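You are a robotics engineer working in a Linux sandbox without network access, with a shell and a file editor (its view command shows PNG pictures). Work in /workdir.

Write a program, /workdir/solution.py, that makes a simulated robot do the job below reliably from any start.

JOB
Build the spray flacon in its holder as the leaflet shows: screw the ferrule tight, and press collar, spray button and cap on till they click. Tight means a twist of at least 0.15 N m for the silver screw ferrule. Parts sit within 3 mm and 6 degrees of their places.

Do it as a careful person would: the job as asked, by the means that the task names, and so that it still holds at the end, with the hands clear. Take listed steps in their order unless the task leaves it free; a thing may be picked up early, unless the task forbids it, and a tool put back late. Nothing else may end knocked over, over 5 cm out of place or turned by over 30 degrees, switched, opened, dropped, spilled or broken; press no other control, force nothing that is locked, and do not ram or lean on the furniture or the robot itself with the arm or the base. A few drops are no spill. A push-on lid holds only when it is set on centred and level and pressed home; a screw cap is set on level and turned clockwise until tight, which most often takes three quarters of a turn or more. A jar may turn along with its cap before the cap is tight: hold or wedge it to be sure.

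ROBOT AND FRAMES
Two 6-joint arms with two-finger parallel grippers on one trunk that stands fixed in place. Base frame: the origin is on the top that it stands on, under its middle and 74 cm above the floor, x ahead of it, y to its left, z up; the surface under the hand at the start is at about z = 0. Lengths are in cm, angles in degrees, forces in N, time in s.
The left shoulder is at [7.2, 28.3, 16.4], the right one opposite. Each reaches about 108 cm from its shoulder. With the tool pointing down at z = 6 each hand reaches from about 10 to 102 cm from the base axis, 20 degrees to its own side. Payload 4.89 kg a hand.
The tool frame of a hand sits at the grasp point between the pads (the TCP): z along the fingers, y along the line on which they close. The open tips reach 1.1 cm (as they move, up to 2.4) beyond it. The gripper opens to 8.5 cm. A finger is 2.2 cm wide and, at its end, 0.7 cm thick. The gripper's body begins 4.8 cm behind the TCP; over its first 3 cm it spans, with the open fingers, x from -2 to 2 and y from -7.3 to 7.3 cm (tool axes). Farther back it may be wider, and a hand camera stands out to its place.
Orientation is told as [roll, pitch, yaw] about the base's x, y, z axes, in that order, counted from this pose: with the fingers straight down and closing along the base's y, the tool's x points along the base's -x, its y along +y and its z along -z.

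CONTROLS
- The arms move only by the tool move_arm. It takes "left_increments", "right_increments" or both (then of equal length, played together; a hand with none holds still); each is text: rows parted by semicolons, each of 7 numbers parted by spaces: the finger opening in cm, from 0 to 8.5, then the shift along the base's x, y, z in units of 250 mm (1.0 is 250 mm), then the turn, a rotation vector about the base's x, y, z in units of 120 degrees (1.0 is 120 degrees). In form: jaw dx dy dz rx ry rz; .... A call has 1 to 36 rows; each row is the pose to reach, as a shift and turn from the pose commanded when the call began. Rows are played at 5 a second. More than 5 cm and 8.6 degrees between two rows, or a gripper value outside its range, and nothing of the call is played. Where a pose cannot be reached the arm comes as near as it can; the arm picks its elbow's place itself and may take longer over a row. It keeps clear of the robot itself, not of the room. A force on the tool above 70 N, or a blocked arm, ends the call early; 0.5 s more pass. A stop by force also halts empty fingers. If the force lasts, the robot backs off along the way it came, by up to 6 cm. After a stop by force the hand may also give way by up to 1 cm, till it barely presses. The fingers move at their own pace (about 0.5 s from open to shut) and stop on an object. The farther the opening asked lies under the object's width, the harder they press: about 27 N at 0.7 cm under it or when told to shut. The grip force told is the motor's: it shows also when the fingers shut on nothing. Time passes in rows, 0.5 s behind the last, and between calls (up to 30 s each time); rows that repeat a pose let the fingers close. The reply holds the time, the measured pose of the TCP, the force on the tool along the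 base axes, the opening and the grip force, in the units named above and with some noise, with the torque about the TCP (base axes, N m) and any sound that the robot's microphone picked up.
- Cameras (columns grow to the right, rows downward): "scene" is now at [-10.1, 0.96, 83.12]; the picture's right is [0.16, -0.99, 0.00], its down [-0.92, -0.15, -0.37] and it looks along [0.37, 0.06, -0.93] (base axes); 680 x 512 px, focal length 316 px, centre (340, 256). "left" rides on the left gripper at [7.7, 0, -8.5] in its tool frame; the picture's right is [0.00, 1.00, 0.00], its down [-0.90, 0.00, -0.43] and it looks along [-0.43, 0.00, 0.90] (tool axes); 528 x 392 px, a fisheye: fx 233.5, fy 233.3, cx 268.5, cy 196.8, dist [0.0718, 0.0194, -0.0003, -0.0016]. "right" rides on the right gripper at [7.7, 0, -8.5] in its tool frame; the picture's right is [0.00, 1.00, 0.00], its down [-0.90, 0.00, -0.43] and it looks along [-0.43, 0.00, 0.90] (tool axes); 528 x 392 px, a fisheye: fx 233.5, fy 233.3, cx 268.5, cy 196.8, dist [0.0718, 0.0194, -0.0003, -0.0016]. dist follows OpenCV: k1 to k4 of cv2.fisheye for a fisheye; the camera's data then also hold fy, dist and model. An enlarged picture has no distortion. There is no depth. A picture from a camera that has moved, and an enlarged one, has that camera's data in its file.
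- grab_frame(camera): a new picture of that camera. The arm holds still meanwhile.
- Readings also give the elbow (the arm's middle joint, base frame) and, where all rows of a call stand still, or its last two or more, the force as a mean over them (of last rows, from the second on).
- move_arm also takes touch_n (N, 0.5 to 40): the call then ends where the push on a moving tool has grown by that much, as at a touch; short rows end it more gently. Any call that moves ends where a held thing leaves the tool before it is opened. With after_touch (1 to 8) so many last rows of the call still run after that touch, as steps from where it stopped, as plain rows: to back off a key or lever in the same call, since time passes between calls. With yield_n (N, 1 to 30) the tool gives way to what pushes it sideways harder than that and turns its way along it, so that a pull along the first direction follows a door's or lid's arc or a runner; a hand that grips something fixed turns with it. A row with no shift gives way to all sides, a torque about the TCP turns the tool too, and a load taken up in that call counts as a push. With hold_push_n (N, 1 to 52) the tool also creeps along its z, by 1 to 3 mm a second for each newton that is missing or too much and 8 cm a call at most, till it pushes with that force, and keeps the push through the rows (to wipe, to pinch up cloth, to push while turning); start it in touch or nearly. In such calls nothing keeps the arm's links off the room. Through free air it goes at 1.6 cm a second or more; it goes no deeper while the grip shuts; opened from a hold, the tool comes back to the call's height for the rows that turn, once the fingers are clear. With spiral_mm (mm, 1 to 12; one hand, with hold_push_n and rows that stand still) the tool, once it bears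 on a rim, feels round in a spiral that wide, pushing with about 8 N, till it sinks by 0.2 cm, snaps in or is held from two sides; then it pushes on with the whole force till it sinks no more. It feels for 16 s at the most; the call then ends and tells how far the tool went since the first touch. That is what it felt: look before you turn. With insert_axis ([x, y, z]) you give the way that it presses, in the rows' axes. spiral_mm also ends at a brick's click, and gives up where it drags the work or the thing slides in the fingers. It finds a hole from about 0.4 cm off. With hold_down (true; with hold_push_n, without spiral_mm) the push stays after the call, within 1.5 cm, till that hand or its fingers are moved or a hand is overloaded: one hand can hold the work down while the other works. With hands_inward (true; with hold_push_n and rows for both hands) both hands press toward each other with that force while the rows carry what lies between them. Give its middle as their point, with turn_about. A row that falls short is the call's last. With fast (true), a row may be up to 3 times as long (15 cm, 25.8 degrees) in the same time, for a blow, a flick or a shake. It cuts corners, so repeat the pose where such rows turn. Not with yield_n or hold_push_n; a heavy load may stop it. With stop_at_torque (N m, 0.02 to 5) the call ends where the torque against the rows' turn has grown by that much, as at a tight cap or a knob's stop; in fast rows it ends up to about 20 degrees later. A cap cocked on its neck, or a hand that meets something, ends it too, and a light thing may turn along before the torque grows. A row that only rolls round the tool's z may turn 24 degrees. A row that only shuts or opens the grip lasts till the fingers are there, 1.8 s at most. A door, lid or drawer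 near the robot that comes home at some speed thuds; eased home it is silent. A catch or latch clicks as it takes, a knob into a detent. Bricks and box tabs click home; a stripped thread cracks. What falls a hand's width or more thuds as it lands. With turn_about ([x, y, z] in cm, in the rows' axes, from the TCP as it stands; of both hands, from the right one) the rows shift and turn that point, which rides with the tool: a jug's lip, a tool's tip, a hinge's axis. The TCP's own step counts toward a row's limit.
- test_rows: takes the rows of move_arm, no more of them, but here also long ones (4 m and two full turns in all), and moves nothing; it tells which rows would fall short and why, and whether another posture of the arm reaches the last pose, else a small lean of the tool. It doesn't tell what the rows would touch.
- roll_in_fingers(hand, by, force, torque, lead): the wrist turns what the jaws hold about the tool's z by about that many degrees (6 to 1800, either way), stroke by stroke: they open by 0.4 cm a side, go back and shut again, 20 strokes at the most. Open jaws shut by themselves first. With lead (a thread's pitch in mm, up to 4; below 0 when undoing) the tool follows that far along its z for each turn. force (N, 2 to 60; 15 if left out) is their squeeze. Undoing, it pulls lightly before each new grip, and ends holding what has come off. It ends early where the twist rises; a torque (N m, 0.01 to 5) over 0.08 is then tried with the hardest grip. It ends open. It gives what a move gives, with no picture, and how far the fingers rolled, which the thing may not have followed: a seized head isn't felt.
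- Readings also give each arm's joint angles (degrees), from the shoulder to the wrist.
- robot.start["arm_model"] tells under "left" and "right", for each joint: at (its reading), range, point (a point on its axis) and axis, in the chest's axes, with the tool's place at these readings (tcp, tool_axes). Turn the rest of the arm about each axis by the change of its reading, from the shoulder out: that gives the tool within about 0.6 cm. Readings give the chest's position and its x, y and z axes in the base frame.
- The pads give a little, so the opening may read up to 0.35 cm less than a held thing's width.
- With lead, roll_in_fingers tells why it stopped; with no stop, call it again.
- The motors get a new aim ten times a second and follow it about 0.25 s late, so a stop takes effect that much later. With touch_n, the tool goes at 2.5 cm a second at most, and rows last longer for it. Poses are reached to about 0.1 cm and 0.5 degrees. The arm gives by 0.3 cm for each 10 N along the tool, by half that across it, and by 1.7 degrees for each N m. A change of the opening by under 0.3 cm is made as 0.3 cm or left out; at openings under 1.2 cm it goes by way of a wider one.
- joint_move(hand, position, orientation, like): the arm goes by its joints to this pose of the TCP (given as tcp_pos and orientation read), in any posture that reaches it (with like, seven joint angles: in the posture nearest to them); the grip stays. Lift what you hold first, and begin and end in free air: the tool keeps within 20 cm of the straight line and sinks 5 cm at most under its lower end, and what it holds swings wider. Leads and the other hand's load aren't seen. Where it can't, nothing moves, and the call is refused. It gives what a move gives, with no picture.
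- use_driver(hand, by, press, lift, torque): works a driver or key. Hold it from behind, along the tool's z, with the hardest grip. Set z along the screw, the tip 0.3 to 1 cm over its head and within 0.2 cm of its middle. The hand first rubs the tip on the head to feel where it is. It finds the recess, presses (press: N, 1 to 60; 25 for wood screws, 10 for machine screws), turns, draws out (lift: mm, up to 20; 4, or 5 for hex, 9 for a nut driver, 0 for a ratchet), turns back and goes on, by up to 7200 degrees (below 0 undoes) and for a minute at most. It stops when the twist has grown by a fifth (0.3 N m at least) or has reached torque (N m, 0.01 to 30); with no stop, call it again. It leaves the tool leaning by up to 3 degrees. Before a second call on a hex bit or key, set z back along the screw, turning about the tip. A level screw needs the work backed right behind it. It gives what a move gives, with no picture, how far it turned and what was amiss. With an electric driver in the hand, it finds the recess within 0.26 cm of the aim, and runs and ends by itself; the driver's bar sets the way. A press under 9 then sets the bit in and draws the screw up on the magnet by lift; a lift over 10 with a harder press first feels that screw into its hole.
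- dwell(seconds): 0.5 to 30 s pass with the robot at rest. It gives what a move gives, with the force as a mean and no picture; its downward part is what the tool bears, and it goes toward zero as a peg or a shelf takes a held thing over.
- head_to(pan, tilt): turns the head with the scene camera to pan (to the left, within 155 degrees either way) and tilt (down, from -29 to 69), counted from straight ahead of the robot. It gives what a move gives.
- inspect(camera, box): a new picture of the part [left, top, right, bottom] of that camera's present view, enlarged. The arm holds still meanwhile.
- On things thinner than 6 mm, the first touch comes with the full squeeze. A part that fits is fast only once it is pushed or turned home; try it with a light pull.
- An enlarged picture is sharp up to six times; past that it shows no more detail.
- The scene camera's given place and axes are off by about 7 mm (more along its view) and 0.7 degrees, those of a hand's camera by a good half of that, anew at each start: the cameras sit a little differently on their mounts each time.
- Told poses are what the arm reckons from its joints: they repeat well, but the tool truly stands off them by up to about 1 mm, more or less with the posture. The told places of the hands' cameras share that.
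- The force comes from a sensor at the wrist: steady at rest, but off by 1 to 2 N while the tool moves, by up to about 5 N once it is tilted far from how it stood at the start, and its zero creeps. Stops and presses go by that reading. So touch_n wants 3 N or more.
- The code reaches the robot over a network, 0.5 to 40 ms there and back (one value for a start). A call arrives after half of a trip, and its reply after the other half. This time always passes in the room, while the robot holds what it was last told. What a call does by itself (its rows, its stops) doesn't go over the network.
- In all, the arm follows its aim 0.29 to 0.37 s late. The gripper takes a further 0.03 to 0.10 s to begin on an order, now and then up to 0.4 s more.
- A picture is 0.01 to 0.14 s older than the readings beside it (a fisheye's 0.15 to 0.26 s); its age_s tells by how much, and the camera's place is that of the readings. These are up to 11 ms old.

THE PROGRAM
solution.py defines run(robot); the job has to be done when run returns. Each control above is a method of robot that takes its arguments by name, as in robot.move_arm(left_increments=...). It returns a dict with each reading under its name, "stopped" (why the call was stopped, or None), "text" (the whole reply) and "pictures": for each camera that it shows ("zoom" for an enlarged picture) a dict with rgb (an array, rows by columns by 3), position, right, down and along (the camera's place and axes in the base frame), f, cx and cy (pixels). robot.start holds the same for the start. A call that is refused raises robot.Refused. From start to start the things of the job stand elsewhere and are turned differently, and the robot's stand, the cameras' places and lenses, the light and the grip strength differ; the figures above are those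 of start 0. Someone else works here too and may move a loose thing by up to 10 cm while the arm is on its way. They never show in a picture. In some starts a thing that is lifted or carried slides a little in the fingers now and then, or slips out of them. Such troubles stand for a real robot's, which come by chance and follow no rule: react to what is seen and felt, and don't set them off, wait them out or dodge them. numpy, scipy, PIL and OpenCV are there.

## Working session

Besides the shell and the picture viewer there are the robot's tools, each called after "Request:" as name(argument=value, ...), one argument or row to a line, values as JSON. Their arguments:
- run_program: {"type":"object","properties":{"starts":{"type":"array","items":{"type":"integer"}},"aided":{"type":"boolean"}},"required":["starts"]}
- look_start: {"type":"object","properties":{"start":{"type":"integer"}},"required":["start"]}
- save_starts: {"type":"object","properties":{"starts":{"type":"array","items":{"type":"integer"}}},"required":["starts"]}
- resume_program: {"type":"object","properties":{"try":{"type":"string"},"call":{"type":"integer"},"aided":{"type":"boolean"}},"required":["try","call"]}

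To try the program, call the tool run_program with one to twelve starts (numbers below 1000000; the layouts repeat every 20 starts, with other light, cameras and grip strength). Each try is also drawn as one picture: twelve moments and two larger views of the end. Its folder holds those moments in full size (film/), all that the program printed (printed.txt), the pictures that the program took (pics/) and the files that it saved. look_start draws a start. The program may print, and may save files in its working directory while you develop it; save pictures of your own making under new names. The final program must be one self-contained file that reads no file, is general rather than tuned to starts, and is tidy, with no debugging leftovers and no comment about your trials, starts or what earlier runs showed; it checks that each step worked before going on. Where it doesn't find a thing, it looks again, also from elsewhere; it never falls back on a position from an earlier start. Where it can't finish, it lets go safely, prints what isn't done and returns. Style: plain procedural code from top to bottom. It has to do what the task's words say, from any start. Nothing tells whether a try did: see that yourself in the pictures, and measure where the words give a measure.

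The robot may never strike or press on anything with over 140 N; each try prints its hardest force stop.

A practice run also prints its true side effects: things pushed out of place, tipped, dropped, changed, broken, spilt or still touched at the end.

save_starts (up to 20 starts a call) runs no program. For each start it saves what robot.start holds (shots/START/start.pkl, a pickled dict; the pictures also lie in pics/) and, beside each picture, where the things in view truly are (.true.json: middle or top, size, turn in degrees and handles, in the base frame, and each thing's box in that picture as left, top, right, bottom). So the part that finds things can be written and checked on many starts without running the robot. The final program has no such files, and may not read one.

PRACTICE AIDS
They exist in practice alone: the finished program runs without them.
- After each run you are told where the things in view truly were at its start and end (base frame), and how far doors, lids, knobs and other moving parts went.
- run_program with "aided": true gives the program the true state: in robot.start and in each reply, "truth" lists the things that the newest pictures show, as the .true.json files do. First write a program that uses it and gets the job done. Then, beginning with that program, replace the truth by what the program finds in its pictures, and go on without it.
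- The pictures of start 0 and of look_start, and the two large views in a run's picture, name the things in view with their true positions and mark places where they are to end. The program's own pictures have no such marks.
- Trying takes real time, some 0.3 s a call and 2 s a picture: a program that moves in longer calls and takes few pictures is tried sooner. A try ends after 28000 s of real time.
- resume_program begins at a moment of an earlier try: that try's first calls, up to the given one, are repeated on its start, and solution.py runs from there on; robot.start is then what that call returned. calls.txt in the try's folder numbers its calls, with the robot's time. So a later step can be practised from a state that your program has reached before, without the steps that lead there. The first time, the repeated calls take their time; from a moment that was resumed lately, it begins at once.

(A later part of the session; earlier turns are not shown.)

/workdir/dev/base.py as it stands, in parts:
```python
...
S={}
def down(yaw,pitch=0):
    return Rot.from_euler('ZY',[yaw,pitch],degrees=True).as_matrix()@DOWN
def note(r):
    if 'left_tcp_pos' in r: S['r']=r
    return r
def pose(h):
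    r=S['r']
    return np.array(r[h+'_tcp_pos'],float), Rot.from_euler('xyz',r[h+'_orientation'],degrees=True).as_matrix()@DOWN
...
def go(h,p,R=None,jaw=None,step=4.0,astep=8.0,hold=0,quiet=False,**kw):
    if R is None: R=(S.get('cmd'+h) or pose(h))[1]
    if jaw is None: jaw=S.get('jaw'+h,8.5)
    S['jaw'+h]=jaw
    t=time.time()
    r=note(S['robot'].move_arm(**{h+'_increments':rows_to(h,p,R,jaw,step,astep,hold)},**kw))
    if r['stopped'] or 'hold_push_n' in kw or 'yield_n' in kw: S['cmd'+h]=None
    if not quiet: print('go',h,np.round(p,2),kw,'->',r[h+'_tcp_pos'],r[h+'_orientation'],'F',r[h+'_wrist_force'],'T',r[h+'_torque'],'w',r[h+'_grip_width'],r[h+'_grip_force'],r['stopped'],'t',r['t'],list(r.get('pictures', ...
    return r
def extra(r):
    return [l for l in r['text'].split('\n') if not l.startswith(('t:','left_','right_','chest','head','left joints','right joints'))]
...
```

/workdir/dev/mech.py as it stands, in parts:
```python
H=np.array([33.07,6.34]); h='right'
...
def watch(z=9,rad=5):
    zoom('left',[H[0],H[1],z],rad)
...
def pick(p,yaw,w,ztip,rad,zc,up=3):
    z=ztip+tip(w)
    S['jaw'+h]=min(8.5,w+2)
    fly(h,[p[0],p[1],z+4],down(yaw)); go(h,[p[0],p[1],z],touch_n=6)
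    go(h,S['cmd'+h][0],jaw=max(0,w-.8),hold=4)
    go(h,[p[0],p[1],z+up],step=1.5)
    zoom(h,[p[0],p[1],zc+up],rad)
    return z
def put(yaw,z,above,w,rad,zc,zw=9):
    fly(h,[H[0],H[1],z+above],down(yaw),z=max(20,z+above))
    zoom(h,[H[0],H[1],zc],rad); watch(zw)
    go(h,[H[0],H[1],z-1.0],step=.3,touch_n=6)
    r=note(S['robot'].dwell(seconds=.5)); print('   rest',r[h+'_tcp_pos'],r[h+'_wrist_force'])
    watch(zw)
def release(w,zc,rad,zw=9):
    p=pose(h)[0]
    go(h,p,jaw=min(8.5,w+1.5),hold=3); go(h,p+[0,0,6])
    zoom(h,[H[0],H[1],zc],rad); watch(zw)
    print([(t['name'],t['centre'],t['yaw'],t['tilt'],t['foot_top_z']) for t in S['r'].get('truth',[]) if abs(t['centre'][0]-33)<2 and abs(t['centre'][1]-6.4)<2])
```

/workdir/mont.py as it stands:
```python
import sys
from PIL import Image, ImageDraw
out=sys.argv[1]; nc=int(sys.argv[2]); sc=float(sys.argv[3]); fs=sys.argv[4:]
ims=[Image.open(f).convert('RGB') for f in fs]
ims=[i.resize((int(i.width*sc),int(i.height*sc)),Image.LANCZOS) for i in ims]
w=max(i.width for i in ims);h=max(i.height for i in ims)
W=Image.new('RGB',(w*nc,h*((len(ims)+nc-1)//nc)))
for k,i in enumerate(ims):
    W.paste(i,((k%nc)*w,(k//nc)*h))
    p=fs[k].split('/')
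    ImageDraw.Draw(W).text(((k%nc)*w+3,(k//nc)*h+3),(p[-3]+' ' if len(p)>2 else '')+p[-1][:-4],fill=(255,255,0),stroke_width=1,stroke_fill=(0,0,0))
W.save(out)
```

View /workdir/pics/a.png

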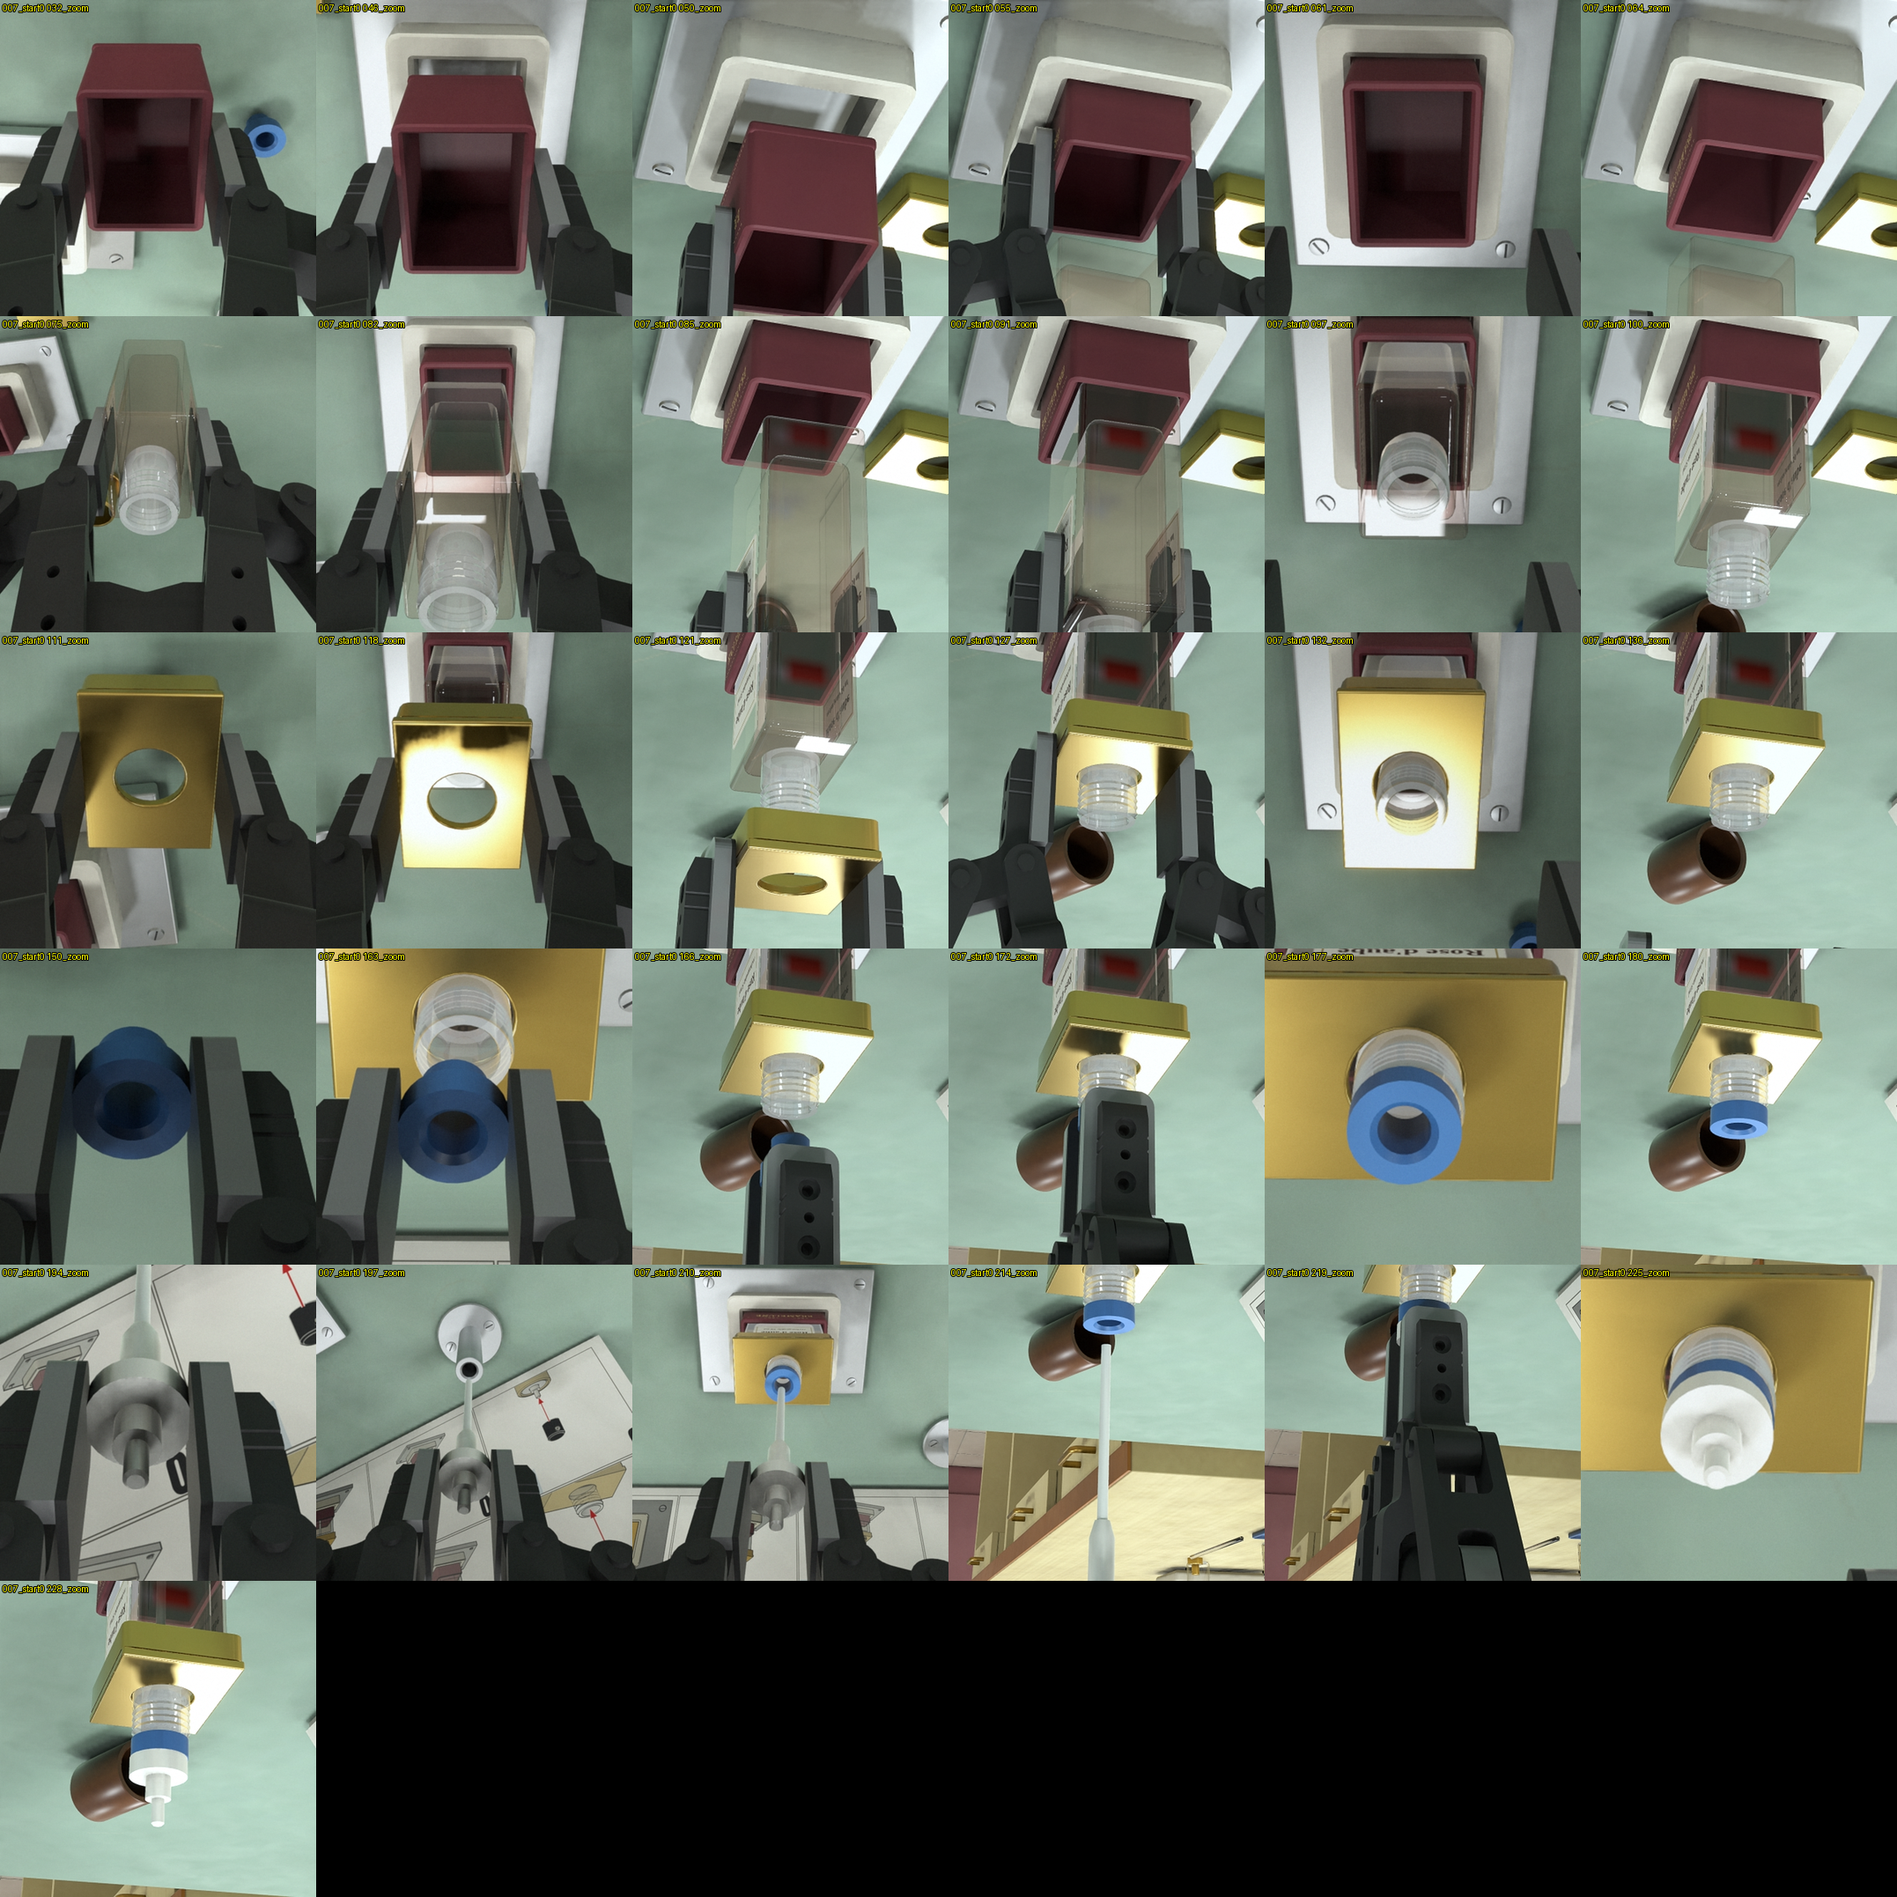

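```bash
cd /workdir; tail -3 runs/007_start0/calls.txt; python3 - <<'E'
s=open('dev/base.py').read()
s=s.replace("    if r['stopped'] or 'hold_push_n' in kw or 'yield_n' in kw: S['cmd'+h]=None\n","""    if r['stopped'] or 'hold_push_n' in kw:
        q,Q=pose(h); S['cmd'+h]=(np.array([p[0],p[1],q[2]]),Q if 'stop_at_torque' in kw else R)
""")
s=s.replace("r['stopped'],'t',r['t'],list(r.get('pictures',{})),'real %.1f'%(time.time()-t), extra(r))","'t',r['t'],[x[:260].replace(\"the commanded pose now lies on the row's line, as far along as the tool got\",'').replace('the force on the tool changed by as much as was asked','TOUCH') for x in extra(r)])")
s=s.replace("print('go',h,","print('go',h[0],")
open('dev/base.py','w').write(s)
E
cat > dev/e4.py <<'E'
def run(robot):
    S['robot']=robot; note(robot.start); note(robot.dwell(seconds=.5))
    H[:]=[33.0,6.34]
    print('FERRULE'); z=pick([23.53,-8.33],90,2.4,.9,2.5,1.5)
    put(180,z+9.0,4.5,2.4,3,14,11)
    p=S['cmd'+h][0]
    for yaw in range(150,-121,-30):
        r=go(h,S['cmd'+h][0],down(yaw),hold_push_n=5,stop_at_torque=.2,astep=6)
        if r['stopped']: break
    watch(10)
    release(2.4,11,2.5,10)
    pickle.dump(S['log'],open('log.pkl','wb'))
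E
cat dev/base.py dev/mech.py dev/e4.py > solution.py
```

```text
197 205.9 s dwell
198 205.9 s grab_frame
199 205.9 s inspect
```

Request:
resume_program(
  try="007_start0",
  call=199,
  aided=true,
)

```text
start 0: the program ran to its end; ended at 257 s after 45 calls; force stops 0; side effects: none; picture: runs/008_start0/film.png
truly, at the start (base frame, cm): leather sleeve middle [25.2, 13.1, 1.8], turned -178.0 degrees; square flacon middle [35.7, -6.0, 4.5], turned -8.0 degrees; gold shoulder plate middle [41.0, 0.1, 0.6], turned 173.0 degrees; blue neck insert middle [27.6, 18.5, 0.8], turned 151.0 degrees; dip tube pump middle [42.0, 20.5, 5.8], turned -90.0 degrees; silver screw ferrule middle [23.6, -8.2, 1.3], turned -94.0 degrees; gold collar middle [23.8, 0.2, 1.6], turned -23.0 degrees; black spray button middle [15.5, 6.0, 0.7], turned -8.0 degrees; walnut cap middle [37.0, -20.8, 1.9], turned 65.0 degrees; flacon leaflet middle [56.2, 7.8, 13.3], turned -90.0 degrees; red hose coupling middle [37.9, 48.5, 0.8], turned -90.0 degrees
truly, at the end (base frame, cm): leather sleeve middle [33.0, 6.5, 2.6], turned -91.0 degrees; square flacon middle [33.0, 6.5, 5.7], turned -92.0 degrees; gold shoulder plate middle [33.0, 6.5, 8.1], turned 88.0 degrees; dip tube pump middle [33.0, 6.4, 7.7], turned -62.0 degrees; silver screw ferrule middle [33.0, 6.5, 10.7], turned 55.0 degrees; gold collar middle [23.8, 0.2, 1.6], turned -23.0 degrees; black spray button middle [15.5, 6.0, 0.7], turned -8.0 degrees; walnut cap middle [37.0, -20.8, 1.9], turned 65.0 degrees; flacon leaflet middle [56.2, 7.8, 13.3], turned -90.0 degrees; red hose coupling middle [37.9, 48.5, 0.8], turned -90.0 degrees
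02, -0.07, 0.01] w 2.41 26.1 t 231.0 ['stopped in row 17 (right hand): TOUCH; ']
   rest [33.01, 6.41, 12.81] [-0.2, 0.6, 0.7]
go r [33.    6.34 12.81] {'hold_push_n': 5, 'stop_at_torque': 0.2} -> [33.04, 6.4, 12.78] [0.1, -0.1, 150.1] F [-0.5, -0.6, 5.4] T [-0.02, 0.03, 0.03] w 2.41 25.9 t 234.7 []
go r [33.    6.34 12.78] {'hold_push_n': 5, 'stop_at_torque': 0.2} -> [33.03, 6.4, 12.77] [0.0, -0.1, 119.9] F [0.1, -0.2, 3.4] T [-0.04, 0.06, 0.03] w 2.41 26.0 t 236.6 []
go r [33.    6.34 12.77] {'hold_push_n': 5, 'stop_at_torque': 0.2} -> [33.03, 6.38, 12.75] [0.0, -0.1, 90.1] F [-0.3, 0.2, 3.2] T [-0.06, 0.01, 0.03] w 2.41 26.2 t 238.3 []
go r [33.    6.34 12.75] {'hold_push_n': 5, 'stop_at_torque': 0.2} -> [33.04, 6.36, 12.73] [0.1, 0.0, 59.6] F [-0.3, 0.6, 3.2] T [0.12, 0.03, 0.02] w 2.41 25.8 t 240.2 []
go r [33.    6.34 12.73] {'hold_push_n': 5, 'stop_at_torque': 0.2} -> [33.04, 6.35, 12.71] [0.0, 0.1, 30.2] F [-1.0, 0.9, 5.5] T [0.05, 0.0, 0.02] w 2.41 26.1 t 241.9 []
go r [33.    6.34 12.71] {'hold_push_n': 5, 'stop_at_torque': 0.2} -> [33.02, 6.4, 12.69] [-0.2, 0.1, -0.1] F [-1.1, -0.9, 5.3] T [0.02, -0.04, 0.01] w 2.41 25.8 t 243.8 []
go r [33.    6.34 12.69] {'hold_push_n': 5, 'stop_at_torque': 0.2} -> [33.04, 6.37, 12.67] [-0.1, 0.1, -29.7] F [-1.0, 0.5, 5.4] T [0.0, -0.02, 0.02] w 2.41 26.5 t 245.5 []
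go r [33.    6.34 12.67] {'hold_push_n': 5, 'stop_at_torque': 0.2} -> [33.02, 6.4, 12.65] [-0.1, -0.1, -60.0] F [-0.8, -0.3, 5.4] T [-0.07, 0.0, 0.01] w 2.41 25.9 t 247.4 []
go r [33.    6.34 12.65] {'hold_push_n': 5, 'stop_at_torque': 0.2} -> [33.05, 6.4, 12.62] [-0.1, -0.1, -90.0] F [-0.6, -0.6, 5.6] T [-0.01, 0.03, 0.03] w 2.41 26.4 t 249.3 []
go r [33.    6.34 12.62] {'hold_push_n': 5, 'stop_at_torque': 0.2} -> [32.97, 6.38, 12.63] [0.1, 0.1, -120.0] F [-0.6, 0.7, 3.1] T [-0.06, 0.0, 0.03] w 2.41 26.0 t 251.2 []
go r [32.97  6.39 12.63] {} -> [32.99, 6.38, 12.42] [0.1, 0.1, -120.1] F [-0.4, -0.3, 0.7] T [0.03, -0.06, 0.0] w 3.93 0.1 t 254.0 []
go r [32.97  6.39 18.63] {} -> [32.96, 6.42, 18.48] [0.1, 0.1, -120.1] F [-0.4, -0.1, -0.2] T [0.0, -0.08, 0.0] w 3.93 0.0 t 255.1 []
[('leather sleeve', [33.0, 6.5, 2.6], -91.0, 0, [0.8, 4.4]), ('square flacon', [33.0, 6.5, 5.7], -92.0, 0, [1.2, 10.2]), ('gold shoulder plate', [33.0, 6.5, 8.1], 88.0, 0, [7.5, 8.7]), ('blue neck insert', [33.0, 6.5, 10.0], 148.0, 0, [9.3, 10.8]), ('dip tube pump', [33.0, 6.4, 7.7], -62.0, 0, [2.6, 12.9]), ('silver screw ferrule', [33.0, 6.5, 10.7], 55.0, 0, [9.4, 11.9])]
```

```bash
cd /workdir; tail -1 runs/008_start0/calls.txt; head -8 runs/008_start0/printed.txt; cat > dev/e5.py <<'E'
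def press(zend,F):
    p=S['cmd'+h][0]
    for f in F:
        r=go(h,[p[0],p[1],zend],step=.15,touch_n=f)
        r=note(S['robot'].dwell(seconds=.5)); print('   rest',r[h+'_tcp_pos'],r[h+'_wrist_force'],extra(r))
def run(robot):
    S['robot']=robot; note(robot.start); note(robot.dwell(seconds=.5))
    H[:]=[33.0,6.36]
    S['jaw'+h]=3.9
    for k in range(3):
        go(h,[33,6.36,14],down(30)); go(h,[33,6.36,14],down(180)); go(h,[33,6.36,12.6]); go(h,[33,6.36,12.6],jaw=0,hold=4)
        for yaw in range(150,-121,-30):
            r=go(h,S['cmd'+h][0],down(yaw),hold_push_n=4,stop_at_torque=.2,astep=4)
            if r['stopped']: break
        r2=note(S['robot'].dwell(seconds=.5)); print('   rest',r2[h+'_tcp_pos'],r2[h+'_orientation'],r2[h+'_wrist_force'],r2[h+'_torque'])
        if r['stopped']: break
        go(h,S['cmd'+h][0],jaw=3.9,hold=3)
    watch(10)
    release(2.4,11,2.5,10)
    print('COLLAR'); z=pick([23.73,.08],0,3.0,1.2,3,1.5)
    put(0,z+8.7,5,3.0,3,14,11)
    press(z+8.2,[10,20,30])
    release(3,11,2.8,10)
    print('BUTTON'); z=pick([15.46,5.84],0,1.4,.45,2,1)
    put(0,z+12,2,1.4,2,14,12)
    press(z+11.4,[10,20,30])
    release(1.4,12,2.5,11)
    pickle.dump(S['log'],open('log.pkl','wb'))
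E
cat dev/base.py dev/mech.py dev/e5.py > solution.py
```

```text
244 257.1 s inspect
FERRULE
go r [23.53 -8.33  3.27] {'touch_n': 6} -> [23.53, -8.29, 3.33] [-0.1, -0.2, 89.7] F [-0.4, 0.0, 0.4] T [-0.02, -0.07, 0.0] w 4.39 0.2 t 215.5 []
go r [23.53 -8.33  3.27] {} -> [23.53, -8.28, 3.32] [-0.1, -0.2, 89.7] F [-0.1, 0.3, 0.3] T [-0.05, -0.03, 0.01] w 2.41 26.5 t 217.4 []
go r [23.53 -8.33  6.27] {} -> [23.49, -8.3, 6.31] [0.0, -0.2, 89.7] F [0.0, -0.2, -0.3] T [0.04, 0.0, 0.0] w 2.41 26.4 t 218.5 []
go r [33.    6.34 11.27] {'touch_n': 6} -> [33.01, 6.42, 12.81] [-0.1, 0.0, 179.8] F [0.2, 0.8, 0.8] T [0.02, -0.07, 0.01] w 2.41 26.1 t 231.0 ['stopped in row 17 (right hand): TOUCH; ']
   rest [33.01, 6.41, 12.81] [-0.2, 0.6, 0.7]
go r [33.    6.34 12.81] {'hold_push_n': 5, 'stop_at_torque': 0.2} -> [33.04, 6.4, 12.78] [0.1, -0.1, 150.1] F [-0.5, -0.6, 5.4] T [-0.02, 0.03, 0.03] w 2.41 25.9 t 234.7 []
go r [33.    6.34 12.78] {'hold_push_n': 5, 'stop_at_torque': 0.2} -> [33.03, 6.4, 12.77] [0.0, -0.1, 119.9] F [0.1, -0.2, 3.4] T [-0.04, 0.06, 0.03] w 2.41 26.0 t 236.6 []
```

Request:
resume_program(
  try="008_start0",
  call=45,
  aided=true,
)

```text
start 0: the program ran to its end; ended at 253 s after 134 calls; force stops 0; side effects: none; picture: runs/009_start0/film.png
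truly, at the start (base frame, cm): leather sleeve middle [25.2, 13.1, 1.8], turned -178.0 degrees; square flacon middle [35.7, -6.0, 4.5], turned -8.0 degrees; gold shoulder plate middle [41.0, 0.1, 0.6], turned 173.0 degrees; blue neck insert middle [27.6, 18.5, 0.8], turned 151.0 degrees; dip tube pump middle [42.0, 20.5, 5.8], turned -90.0 degrees; silver screw ferrule middle [23.6, -8.2, 1.3], turned -94.0 degrees; gold collar middle [23.8, 0.2, 1.6], turned -23.0 degrees; black spray button middle [15.5, 6.0, 0.7], turned -8.0 degrees; walnut cap middle [37.0, -20.8, 1.9], turned 65.0 degrees; flacon leaflet middle [56.2, 7.8, 13.3], turned -90.0 degrees; red hose coupling middle [37.9, 48.5, 0.8], turned -90.0 degrees
truly, at the end (base frame, cm): leather sleeve middle [29.7, 25.1, 1.8], turned -142.0 degrees; square flacon middle [35.7, -6.0, 4.5], turned -8.0 degrees; gold shoulder plate middle [41.0, 0.1, 0.6], turned 173.0 degrees; blue neck insert middle [27.6, 18.5, 0.8], turned 151.0 degrees; dip tube pump middle [42.0, 20.5, 5.8], turned -90.0 degrees; silver screw ferrule middle [23.6, -8.2, 1.3], turned -94.0 degrees; gold collar middle [33.2, 5.7, 2.4], turned -14.0 degrees; black spray button middle [33.3, 5.9, 1.5], turned -152.0 degrees; walnut cap middle [37.0, -20.8, 1.9], turned 65.0 degrees; flacon leaflet middle [56.2, 7.8, 13.3], turned -90.0 degrees; red hose coupling middle [37.9, 48.5, 0.8], turned -90.0 degrees; red hose coupling middle [37.9, 58.5, 0.8], turned -90.0 degrees
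.39, 11.07] [-0.3, 0.1, 0.2]
go r [33.    6.36 11.73] {'touch_n': 10} -> [33.09, 6.38, 11.57] [0.0, 0.2, -0.3] F [-0.5, 0.2, 0.2] T [-0.04, -0.07, -0.01] w 2.96 26.6 t 210.8 []
   rest [33.08, 6.38, 11.56] [0.0, 0.3, 0.1] []
go r [33.    6.36 11.73] {'touch_n': 20} -> [33.08, 6.38, 11.56] [0.0, 0.2, -0.3] F [-0.2, 0.3, 0.4] T [-0.04, -0.04, 0.0] w 2.96 26.2 t 212.7 []
   rest [33.08, 6.38, 11.56] [-0.3, 0.5, 0.4] []
go r [33.    6.36 11.73] {'touch_n': 30} -> [33.08, 6.38, 11.56] [0.0, 0.2, -0.3] F [-0.1, 0.4, 0.4] T [-0.07, -0.03, -0.01] w 2.96 26.2 t 214.6 []
   rest [33.08, 6.38, 11.56] [-0.3, 0.3, 0.4] []
go r [33.08  6.38 11.56] {} -> [33.09, 6.38, 11.45] [0.0, 0.2, -0.3] F [0.0, 0.1, 0.4] T [-0.03, 0.0, 0.01] w 4.49 0.1 t 217.1 []
go r [33.08  6.38 17.56] {} -> [33.11, 6.39, 17.38] [0.1, 0.2, -0.3] F [-0.8, -0.2, -0.2] T [0.01, -0.11, -0.01] w 4.49 0.1 t 218.2 []
[('gold collar', [33.1, 5.7, 2.4], -14.0, 0, [0.8, 3.9])]
BUTTON
go r [15.46  5.84  2.85] {'touch_n': 6} -> [15.52, 5.82, 2.72] [0.0, 0.2, -0.3] F [-0.2, -0.2, 0.3] T [0.03, -0.04, 0.01] w 3.35 0.0 t 227.3 []
go r [15.46  5.84  2.85] {} -> [15.52, 5.82, 2.71] [0.0, 0.2, -0.3] F [-0.2, -0.1, 0.3] T [0.0, -0.03, 0.01] w 1.4 20.1 t 229.3 []
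go r [15.46  5.84  5.85] {} -> [15.52, 5.82, 5.68] [0.0, 0.2, -0.3] F [0.0, 0.3, 0.4] T [-0.06, -0.01, 0.0] w 1.4 20.1 t 230.4 []
go r [33.    6.36 13.85] {'touch_n': 6} -> [33.08, 6.34, 13.69] [0.0, 0.3, -0.3] F [0.0, -0.4, 0.8] T [0.04, -0.02, 0.01] w 1.4 20.4 t 240.3 []
   rest [33.08, 6.35, 13.69] [0.0, -0.2, 0.8]
go r [33.    6.36 14.25] {'touch_n': 10} -> [33.08, 6.36, 14.1] [0.0, 0.3, -0.3] F [0.1, 0.1, 0.2] T [-0.02, 0.01, -0.01] w 1.4 20.4 t 243.6 []
   rest [33.08, 6.36, 14.1] [0.2, -0.1, 0.2] []
go r [33.    6.36 14.25] {'touch_n': 20} -> [33.08, 6.36, 14.1] [0.0, 0.3, -0.3] F [0.1, 0.0, 0.1] T [-0.02, 0.0, -0.01] w 1.4 20.6 t 245.5 []
   rest [33.08, 6.36, 14.1] [0.0, 0.0, 0.0] []
go r [33.    6.36 14.25] {'touch_n': 30} -> [33.08, 6.36, 14.1] [0.0, 0.3, -0.3] F [0.1, 0.0, 0.0] T [-0.01, 0.02, 0.0] w 1.4 20.2 t 247.4 []
   rest [33.08, 6.36, 14.1] [0.3, 0.2, 0.0] []
go r [33.08  6.36 14.1 ] {} -> [33.11, 6.38, 13.95] [0.0, 0.3, -0.3] F [0.3, -0.4, 0.0] T [0.04, 0.03, 0.0] w 2.92 0.0 t 249.9 []
go r [33.08  6.36 20.1 ] {} -> [33.13, 6.39, 19.96] [0.1, 0.2, -0.3] F [-0.5, -0.2, -0.3] T [0.01, -0.06, 0.0] w 2.92 0.1 t 251.0 []
[('gold collar', [33.2, 5.7, 2.4], -14.0, 0, [0.8, 3.9]), ('black spray button', [33.3, 5.9, 1.5], -152.0, 90, [0.5, 2.5])]
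```

Request:
resume_program(
  try="008_start0",
  call=244,
  aided=true,
)

```text
start 0: the program ran to its end; ended at 396 s after 113 calls; force stops 0; side effects: none; picture: runs/010_start0/film.png
truly, at the start (base frame, cm): leather sleeve middle [25.2, 13.1, 1.8], turned -178.0 degrees; square flacon middle [35.7, -6.0, 4.5], turned -8.0 degrees; gold shoulder plate middle [41.0, 0.1, 0.6], turned 173.0 degrees; blue neck insert middle [27.6, 18.5, 0.8], turned 151.0 degrees; dip tube pump middle [42.0, 20.5, 5.8], turned -90.0 degrees; silver screw ferrule middle [23.6, -8.2, 1.3], turned -94.0 degrees; gold collar middle [23.8, 0.2, 1.6], turned -23.0 degrees; black spray button middle [15.5, 6.0, 0.7], turned -8.0 degrees; walnut cap middle [37.0, -20.8, 1.9], turned 65.0 degrees; flacon leaflet middle [56.2, 7.8, 13.3], turned -90.0 degrees; red hose coupling middle [37.9, 48.5, 0.8], turned -90.0 degrees
truly, at the end (base frame, cm): leather sleeve middle [33.0, 6.5, 2.6], turned -90.0 degrees; square flacon middle [33.1, 6.6, 5.7], turned -90.0 degrees; gold shoulder plate middle [33.1, 6.5, 8.1], turned 90.0 degrees; dip tube pump middle [33.1, 6.6, 7.7], turned -61.0 degrees; silver screw ferrule middle [33.1, 6.6, 10.4], turned -19.0 degrees; gold collar middle [33.1, 6.6, 10.4], turned -22.0 degrees; black spray button middle [33.1, 6.6, 12.9], turned -9.0 degrees; walnut cap middle [37.0, -20.8, 1.9], turned 65.0 degrees; flacon leaflet middle [56.2, 7.8, 13.3], turned -90.0 degrees; red hose coupling middle [37.9, 48.5, 0.8], turned -90.0 degrees; red hose coupling middle [37.9, 58.5, 0.8], turned -90.0 degrees
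359.4 []
go r [33.08  6.45 18.32] {} -> [33.12, 6.49, 18.26] [0.3, 0.0, 0.2] F [-0.4, 0.1, 0.4] T [-0.03, -0.06, -0.02] w 4.49 0.0 t 360.5 []
[('leather sleeve', [33.0, 6.5, 2.6], -90.0, 0, [0.8, 4.4]), ('square flacon', [33.0, 6.5, 5.7], -90.0, 0, [1.2, 10.2]), ('gold shoulder plate', [33.0, 6.5, 8.1], 90.0, 0, [7.5, 8.7]), ('dip tube pump', [33.0, 6.6, 7.7], -60.0, 0, [2.6, 12.9]), ('silver screw ferrule', [33.0, 6.5, 10.4], -18.0, 0, [9.1, 11.7]), ('gold collar', [33.1, 6.5, 10.4], -22.0, 0, [8.8, 11.9])]
BUTTON
go r [15.46  5.84  2.85] {'touch_n': 6} -> [15.46, 5.85, 2.82] [0.0, 0.1, 0.2] F [-0.2, 0.0, 0.8] T [0.0, -0.03, -0.01] w 3.35 0.0 t 369.0 []
go r [15.46  5.84  2.85] {} -> [15.45, 5.85, 2.82] [0.0, 0.1, 0.2] F [0.0, -0.3, 1.0] T [0.02, 0.0, 0.01] w 1.36 19.8 t 370.9 []
go r [15.46  5.84  5.85] {} -> [15.49, 5.84, 5.84] [0.0, 0.1, 0.2] F [0.2, -0.1, -0.2] T [0.0, 0.03, -0.02] w 1.36 20.1 t 372.0 []
go r [33.    6.36 13.85] {'touch_n': 6} -> [33.03, 6.43, 15.01] [0.0, 0.2, 0.2] F [-0.1, 0.1, -0.7] T [0.03, 0.04, 0.0] w 1.36 20.0 t 381.5 ['heard: snap', 'stopped in row 9 (right hand): TOUCH; ']
   rest [33.05, 6.43, 15.02] [-0.1, -0.1, -1.6]
go r [33.    6.36 14.25] {'touch_n': 10} -> [33.06, 6.41, 15.0] [0.0, 0.1, 0.2] F [-0.5, 0.1, 1.3] T [-0.01, 0.01, -0.02] w 1.36 20.3 t 385.3 ['stopped in row 6 (right hand): TOUCH; ']
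   rest [33.06, 6.42, 15.0] [-0.6, 0.0, 0.6] []
go r [33.    6.36 14.25] {'touch_n': 20} -> [33.08, 6.47, 14.95] [0.1, 0.0, 0.3] F [-2.0, -1.8, 16.2] T [-0.06, 0.01, 0.01] w 1.36 20.5 t 388.2 []
   rest [33.08, 6.48, 14.95] [-1.9, -1.4, 16.2] []
go r [33.    6.36 14.25] {'touch_n': 30} -> [33.08, 6.49, 14.94] [0.2, 0.0, 0.3] F [-1.7, -1.0, 16.1] T [-0.08, 0.04, 0.01] w 1.36 20.1 t 390.1 []
   rest [33.08, 6.49, 14.94] [-1.8, -1.0, 16.2] []
go r [33.08  6.49 14.94] {} -> [33.09, 6.5, 14.92] [0.1, 0.1, 0.3] F [0.1, 0.3, 0.4] T [-0.05, 0.02, -0.01] w 2.89 0.2 t 392.6 []
go r [33.08  6.49 20.94] {} -> [33.06, 6.49, 20.89] [0.1, 0.0, 0.3] F [-0.3, 0.1, -0.1] T [-0.03, -0.05, -0.01] w 2.89 0.0 t 393.7 []
[('leather sleeve', [33.0, 6.5, 2.6], -90.0, 0, [0.8, 4.4]), ('square flacon', [33.1, 6.6, 5.7], -90.0, 0, [1.2, 10.2]), ('gold shoulder plate', [33.1, 6.5, 8.1], 90.0, 0, [7.5, 8.7]), ('dip tube pump', [33.1, 6.6, 7.7], -61.0, 0, [2.6, 12.9]), ('silver screw ferrule', [33.1, 6.6, 10.4], -19.0, 0, [9.1, 11.7]), ('gold collar', [33.1, 6.6, 10.4], -22.0, 0, [8.8, 11.9]), ('black spray button', [33.1, 6.6, 12.9], -9.0, 0, [12.2, 13.6])]
```

```bash
cd /workdir; R=runs/010_start0; head -c 5500 $R/printed.txt | cut -c1-330; Z=($R/pics/*zoom.png); echo ${#Z[@]}; python3 mont.py pics/a.png 5 .75 ${Z[@]: -15}; tail -1 $R/calls.txt
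```

```text
go r [33.    6.36 14.  ] {} -> [32.99, 6.34, 14.05] [0.1, 0.2, 29.9] F [-0.2, -0.5, 0.7] T [0.06, -0.04, 0.0] w 3.93 0.0 t 262.7 []
go r [33.    6.36 14.  ] {} -> [33.0, 6.29, 14.03] [0.1, -0.1, 180.0] F [-0.4, -0.2, 0.1] T [0.02, -0.07, 0.0] w 3.93 0.0 t 267.2 []
go r [33.    6.36 12.6 ] {} -> [32.98, 6.32, 12.58] [0.2, -0.1, 179.9] F [-0.1, 0.1, 0.8] T [-0.02, -0.03, 0.01] w 3.87 0.0 t 268.1 []
go r [33.    6.36 12.6 ] {} -> [32.98, 6.32, 12.59] [0.2, -0.1, 179.9] F [-0.1, 0.3, 1.1] T [-0.02, -0.03, -0.01] w 2.41 26.6 t 270.0 []
go r [33.    6.36 12.6 ] {'hold_push_n': 4, 'stop_at_torque': 0.2} -> [33.0, 6.36, 12.56] [0.3, -0.1, 150.0] F [-0.5, -0.5, 3.0] T [0.0, -0.02, 0.03] w 2.41 26.3 t 272.3 []
go r [33.    6.36 12.56] {'hold_push_n': 4, 'stop_at_torque': 0.2} -> [32.96, 6.36, 12.54] [0.0, 0.2, 120.0] F [-0.2, 0.0, 3.2] T [0.0, -0.01, 0.03] w 2.41 26.5 t 274.6 []
go r [33.    6.36 12.54] {'hold_push_n': 4, 'stop_at_torque': 0.2} -> [32.97, 6.38, 12.54] [0.0, 0.1, 89.8] F [0.2, 0.0, 2.7] T [-0.02, 0.04, 0.03] w 2.41 26.9 t 276.9 []
go r [33.    6.36 12.54] {'hold_push_n': 4, 'stop_at_torque': 0.2} -> [32.99, 6.39, 12.52] [-0.1, 0.0, 60.0] F [-0.6, -0.3, 5.0] T [-0.04, -0.02, 0.02] w 2.41 26.7 t 279.2 []
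go r [33.    6.36 12.52] {'hold_push_n': 4, 'stop_at_torque': 0.2} -> [33.02, 6.38, 12.5] [0.0, 0.0, 30.0] F [-0.2, -0.2, 3.0] T [0.0, -0.04, 0.02] w 2.41 26.9 t 281.5 []
go r [33.    6.36 12.5 ] {'hold_push_n': 4, 'stop_at_torque': 0.2} -> [33.04, 6.37, 12.47] [-0.1, 0.1, -0.1] F [-0.9, -0.8, 5.5] T [0.0, -0.06, 0.03] w 2.41 26.4 t 283.8 []
go r [33.    6.36 12.47] {'hold_push_n': 4, 'stop_at_torque': 0.2} -> [33.03, 6.37, 12.46] [-0.1, -0.1, -29.9] F [-0.4, -0.2, 2.8] T [0.0, -0.06, 0.02] w 2.41 27.6 t 286.1 []
go r [33.    6.36 12.46] {'hold_push_n': 4, 'stop_at_torque': 0.2} -> [33.03, 6.37, 12.43] [-0.1, -0.1, -60.0] F [0.0, -0.3, 5.1] T [-0.05, 0.08, 0.03] w 2.41 26.9 t 288.4 []
go r [33.    6.36 12.43] {'hold_push_n': 4, 'stop_at_torque': 0.2} -> [32.99, 6.37, 12.42] [0.2, -0.1, -89.9] F [-0.4, -0.1, 2.9] T [0.01, 0.09, 0.02] w 2.41 26.9 t 290.8 []
go r [33.    6.36 12.42] {'hold_push_n': 4, 'stop_at_torque': 0.2} -> [33.0, 6.37, 12.38] [0.1, -0.1, -120.0] F [-0.7, 0.0, 5.5] T [-0.07, -0.01, 0.02] w 2.41 26.4 t 293.1 []
   rest [33.0, 6.37, 12.38] [0.1, -0.1, -120.0] [-0.6, -0.1, 5.5] [-0.07, -0.01, 0.02]
go r [33.    6.36 12.38] {} -> [33.0, 6.37, 12.38] [0.1, -0.1, -120.0] F [-0.5, -0.1, 0.3] T [0.0, -0.07, -0.01] w 3.87 0.0 t 296.2 []
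go r [33.    6.36 14.  ] {} -> [32.96, 6.33, 13.89] [0.0, 0.0, 29.8] F [-0.2, -0.2, -0.3] T [0.01, -0.03, -0.01] w 3.93 0.2 t 300.8 []
go r [33.    6.36 14.  ] {} -> [32.95, 6.34, 13.86] [-0.2, 0.0, 179.9] F [-0.6, -0.1, 0.3] T [0.0, -0.09, -0.01] w 3.87 0.1 t 305.2 []
go r [33.    6.36 12.6 ] {} -> [32.98, 6.35, 12.49] [-0.2, -0.1, 179.8] F [0.0, -0.5, 0.2] T [0.08, -0.01, 0.01] w 3.87 0.0 t 306.2 []
go r [33.    6.36 12.6 ] {} -> [32.98, 6.35, 12.5] [-0.1, -0.1, 179.8] F [0.2, 0.2, 0.8] T [0.0, -0.01, 0.02] w 2.41 26.8 t 308.1 []
go r [33.    6.36 12.6 ] {'hold_push_n': 4, 'stop_at_torque': 0.2} -> [32.98, 6.39, 12.47] [0.0, -0.1, 150.0] F [-0.2, 0.2, 2.9] T [-0.08, 0.0, 0.03] w 2.41 27.1 t 310.4 []
go r [33.    6.36 12.47] {'hold_push_n': 4, 'stop_at_torque': 0.2} -> [32.99, 6.4, 12.45] [0.0, 0.2, 120.1] F [-0.1, 1.0, 3.1] T [0.08, 0.05, 0.01] w 2.41 26.8 t 312.7 []
go r [33.    6.36 12.45] {'hold_push_n': 4, 'stop_at_torque': 0.2} -> [33.01, 6.35, 12.44] [0.0, -0.1, 90.0] F [-0.7, 1.3, 2.8] T [0.13, -0.02, 0.02] w 2.41 26.8 t 315.0 []
go r [33.    6.36 12.44] {'hold_push_n': 4, 'stop_at_torque': 0.2} -> [33.01, 6.38, 12.43] [-0.1, 0.1, 60.0] F [0.0, -0.1, 3.4] T [0.03, 0.03, 0.05] w 2.41 26.9 t 317.3 []
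go r [33.    6.36 12.43] {'hold_push_n': 4, 'stop_at_torque': 0.2} -> [33.01, 6.39, 12.35] [-0.1, 0.0, 30.2] F [-0.3, 0.0, 2.8] T [-0.02, -0.02, 0.15] w 2.31 26.6 t 320.4 []
go r [33.    6.36 12.35] {'hold_push_n': 4, 'stop_at_torque': 0.2} -> [33.02, 6.39, 12.34] [-0.1, -0.1, 22.9] F [0.2, -0.1, 1.0] T [0.02, 0.02, -0.03] w 2.37 27.0 t 321.7 ['stopped in row 4 (right hand): the torque grew by the amount asked; the commanded pose is now the measured one']
   rest [33.02, 6.39, 12.34] [-0.1, -0.1, 23.1] [-0.4, -0.2, 0.8] [-0.02, -0.05, 0.0]
go r [33.02  6.4  12.34] {} -> [33.02, 6.4, 12.34] [-0.1, -0.1, 23.1] F [-0.3, -0.2, 0.4] T [0.02, -0.05, 0.0] w 3.96 0.0 t 325.4 []
go r [33.02  6.4  18.34] {} -> [33.06, 6.41, 18.34] [-0.1, -0.1, 23.1] F [0.0, -0.4, -0.1] T [0.04, -0.01, -0.02] w 3.96 0.1 t 326.5 []
[('leather sleeve', [33.0, 6.5, 2.6], -91.0, 0, [0.8, 4.4]), ('square flacon', [33.0, 6.5, 5.7], -90.0, 0, [1.2, 10.2]), ('gold shoulder plate', [33.0, 6.5, 8.1], 90.0, 0, [7.5, 8.7]), ('dip tube pump', [33.0, 6.5, 7.7], -60.0, 0, [2.6, 12.9]), ('silver screw ferrule', [33.0, 6.5, 10.4], -18.0, 0, [9.1, 11.7])]
COLLAR
go r [23.73  0.08  3.53] {'touch_n': 6} -> [23.73, 0.09, 3.59] [0.0, 0.2, 0.2] F [0.1, 0.2, 0.2] T [-0.04, 0.0, 0.0] w 5.08 0.1 t 334.6 []
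go r [23.73  0.08  3.53] {} -> [23.73, 0.09, 3.59] [0.0, 0.2, 0.2] F [0.3, 0.0, 0.2] T [0.0, 0.03, 0.0] w 2.96 26.5 t 336.5 []
go r [23.73  0.08  6.53] {} -> [23.75, 0.1, 6.49] [0.0, 0.2, 0.2] F [0.1, -0.1, -0.1] T [0.03, 0.0, 0.0] w 2.96 26.9 t 337.6 []
go r [33.    6.36 11.23] {'touch_n': 6} -> [33.03, 6.37, 12.41] [0.1, 0.2, 0.2] F [-0.2, 0.0, 2.2] T [-0.01, -0.02, 0.0] w 2.96 26.9 t 348.7 ['stopped in row 19 (right hand): TOUCH; ']
   rest [33.03, 6.37, 12.41] [0.0, -0.1, 1.8]
go r [33.    6.36 11
16
357 395.8 s inspect
```

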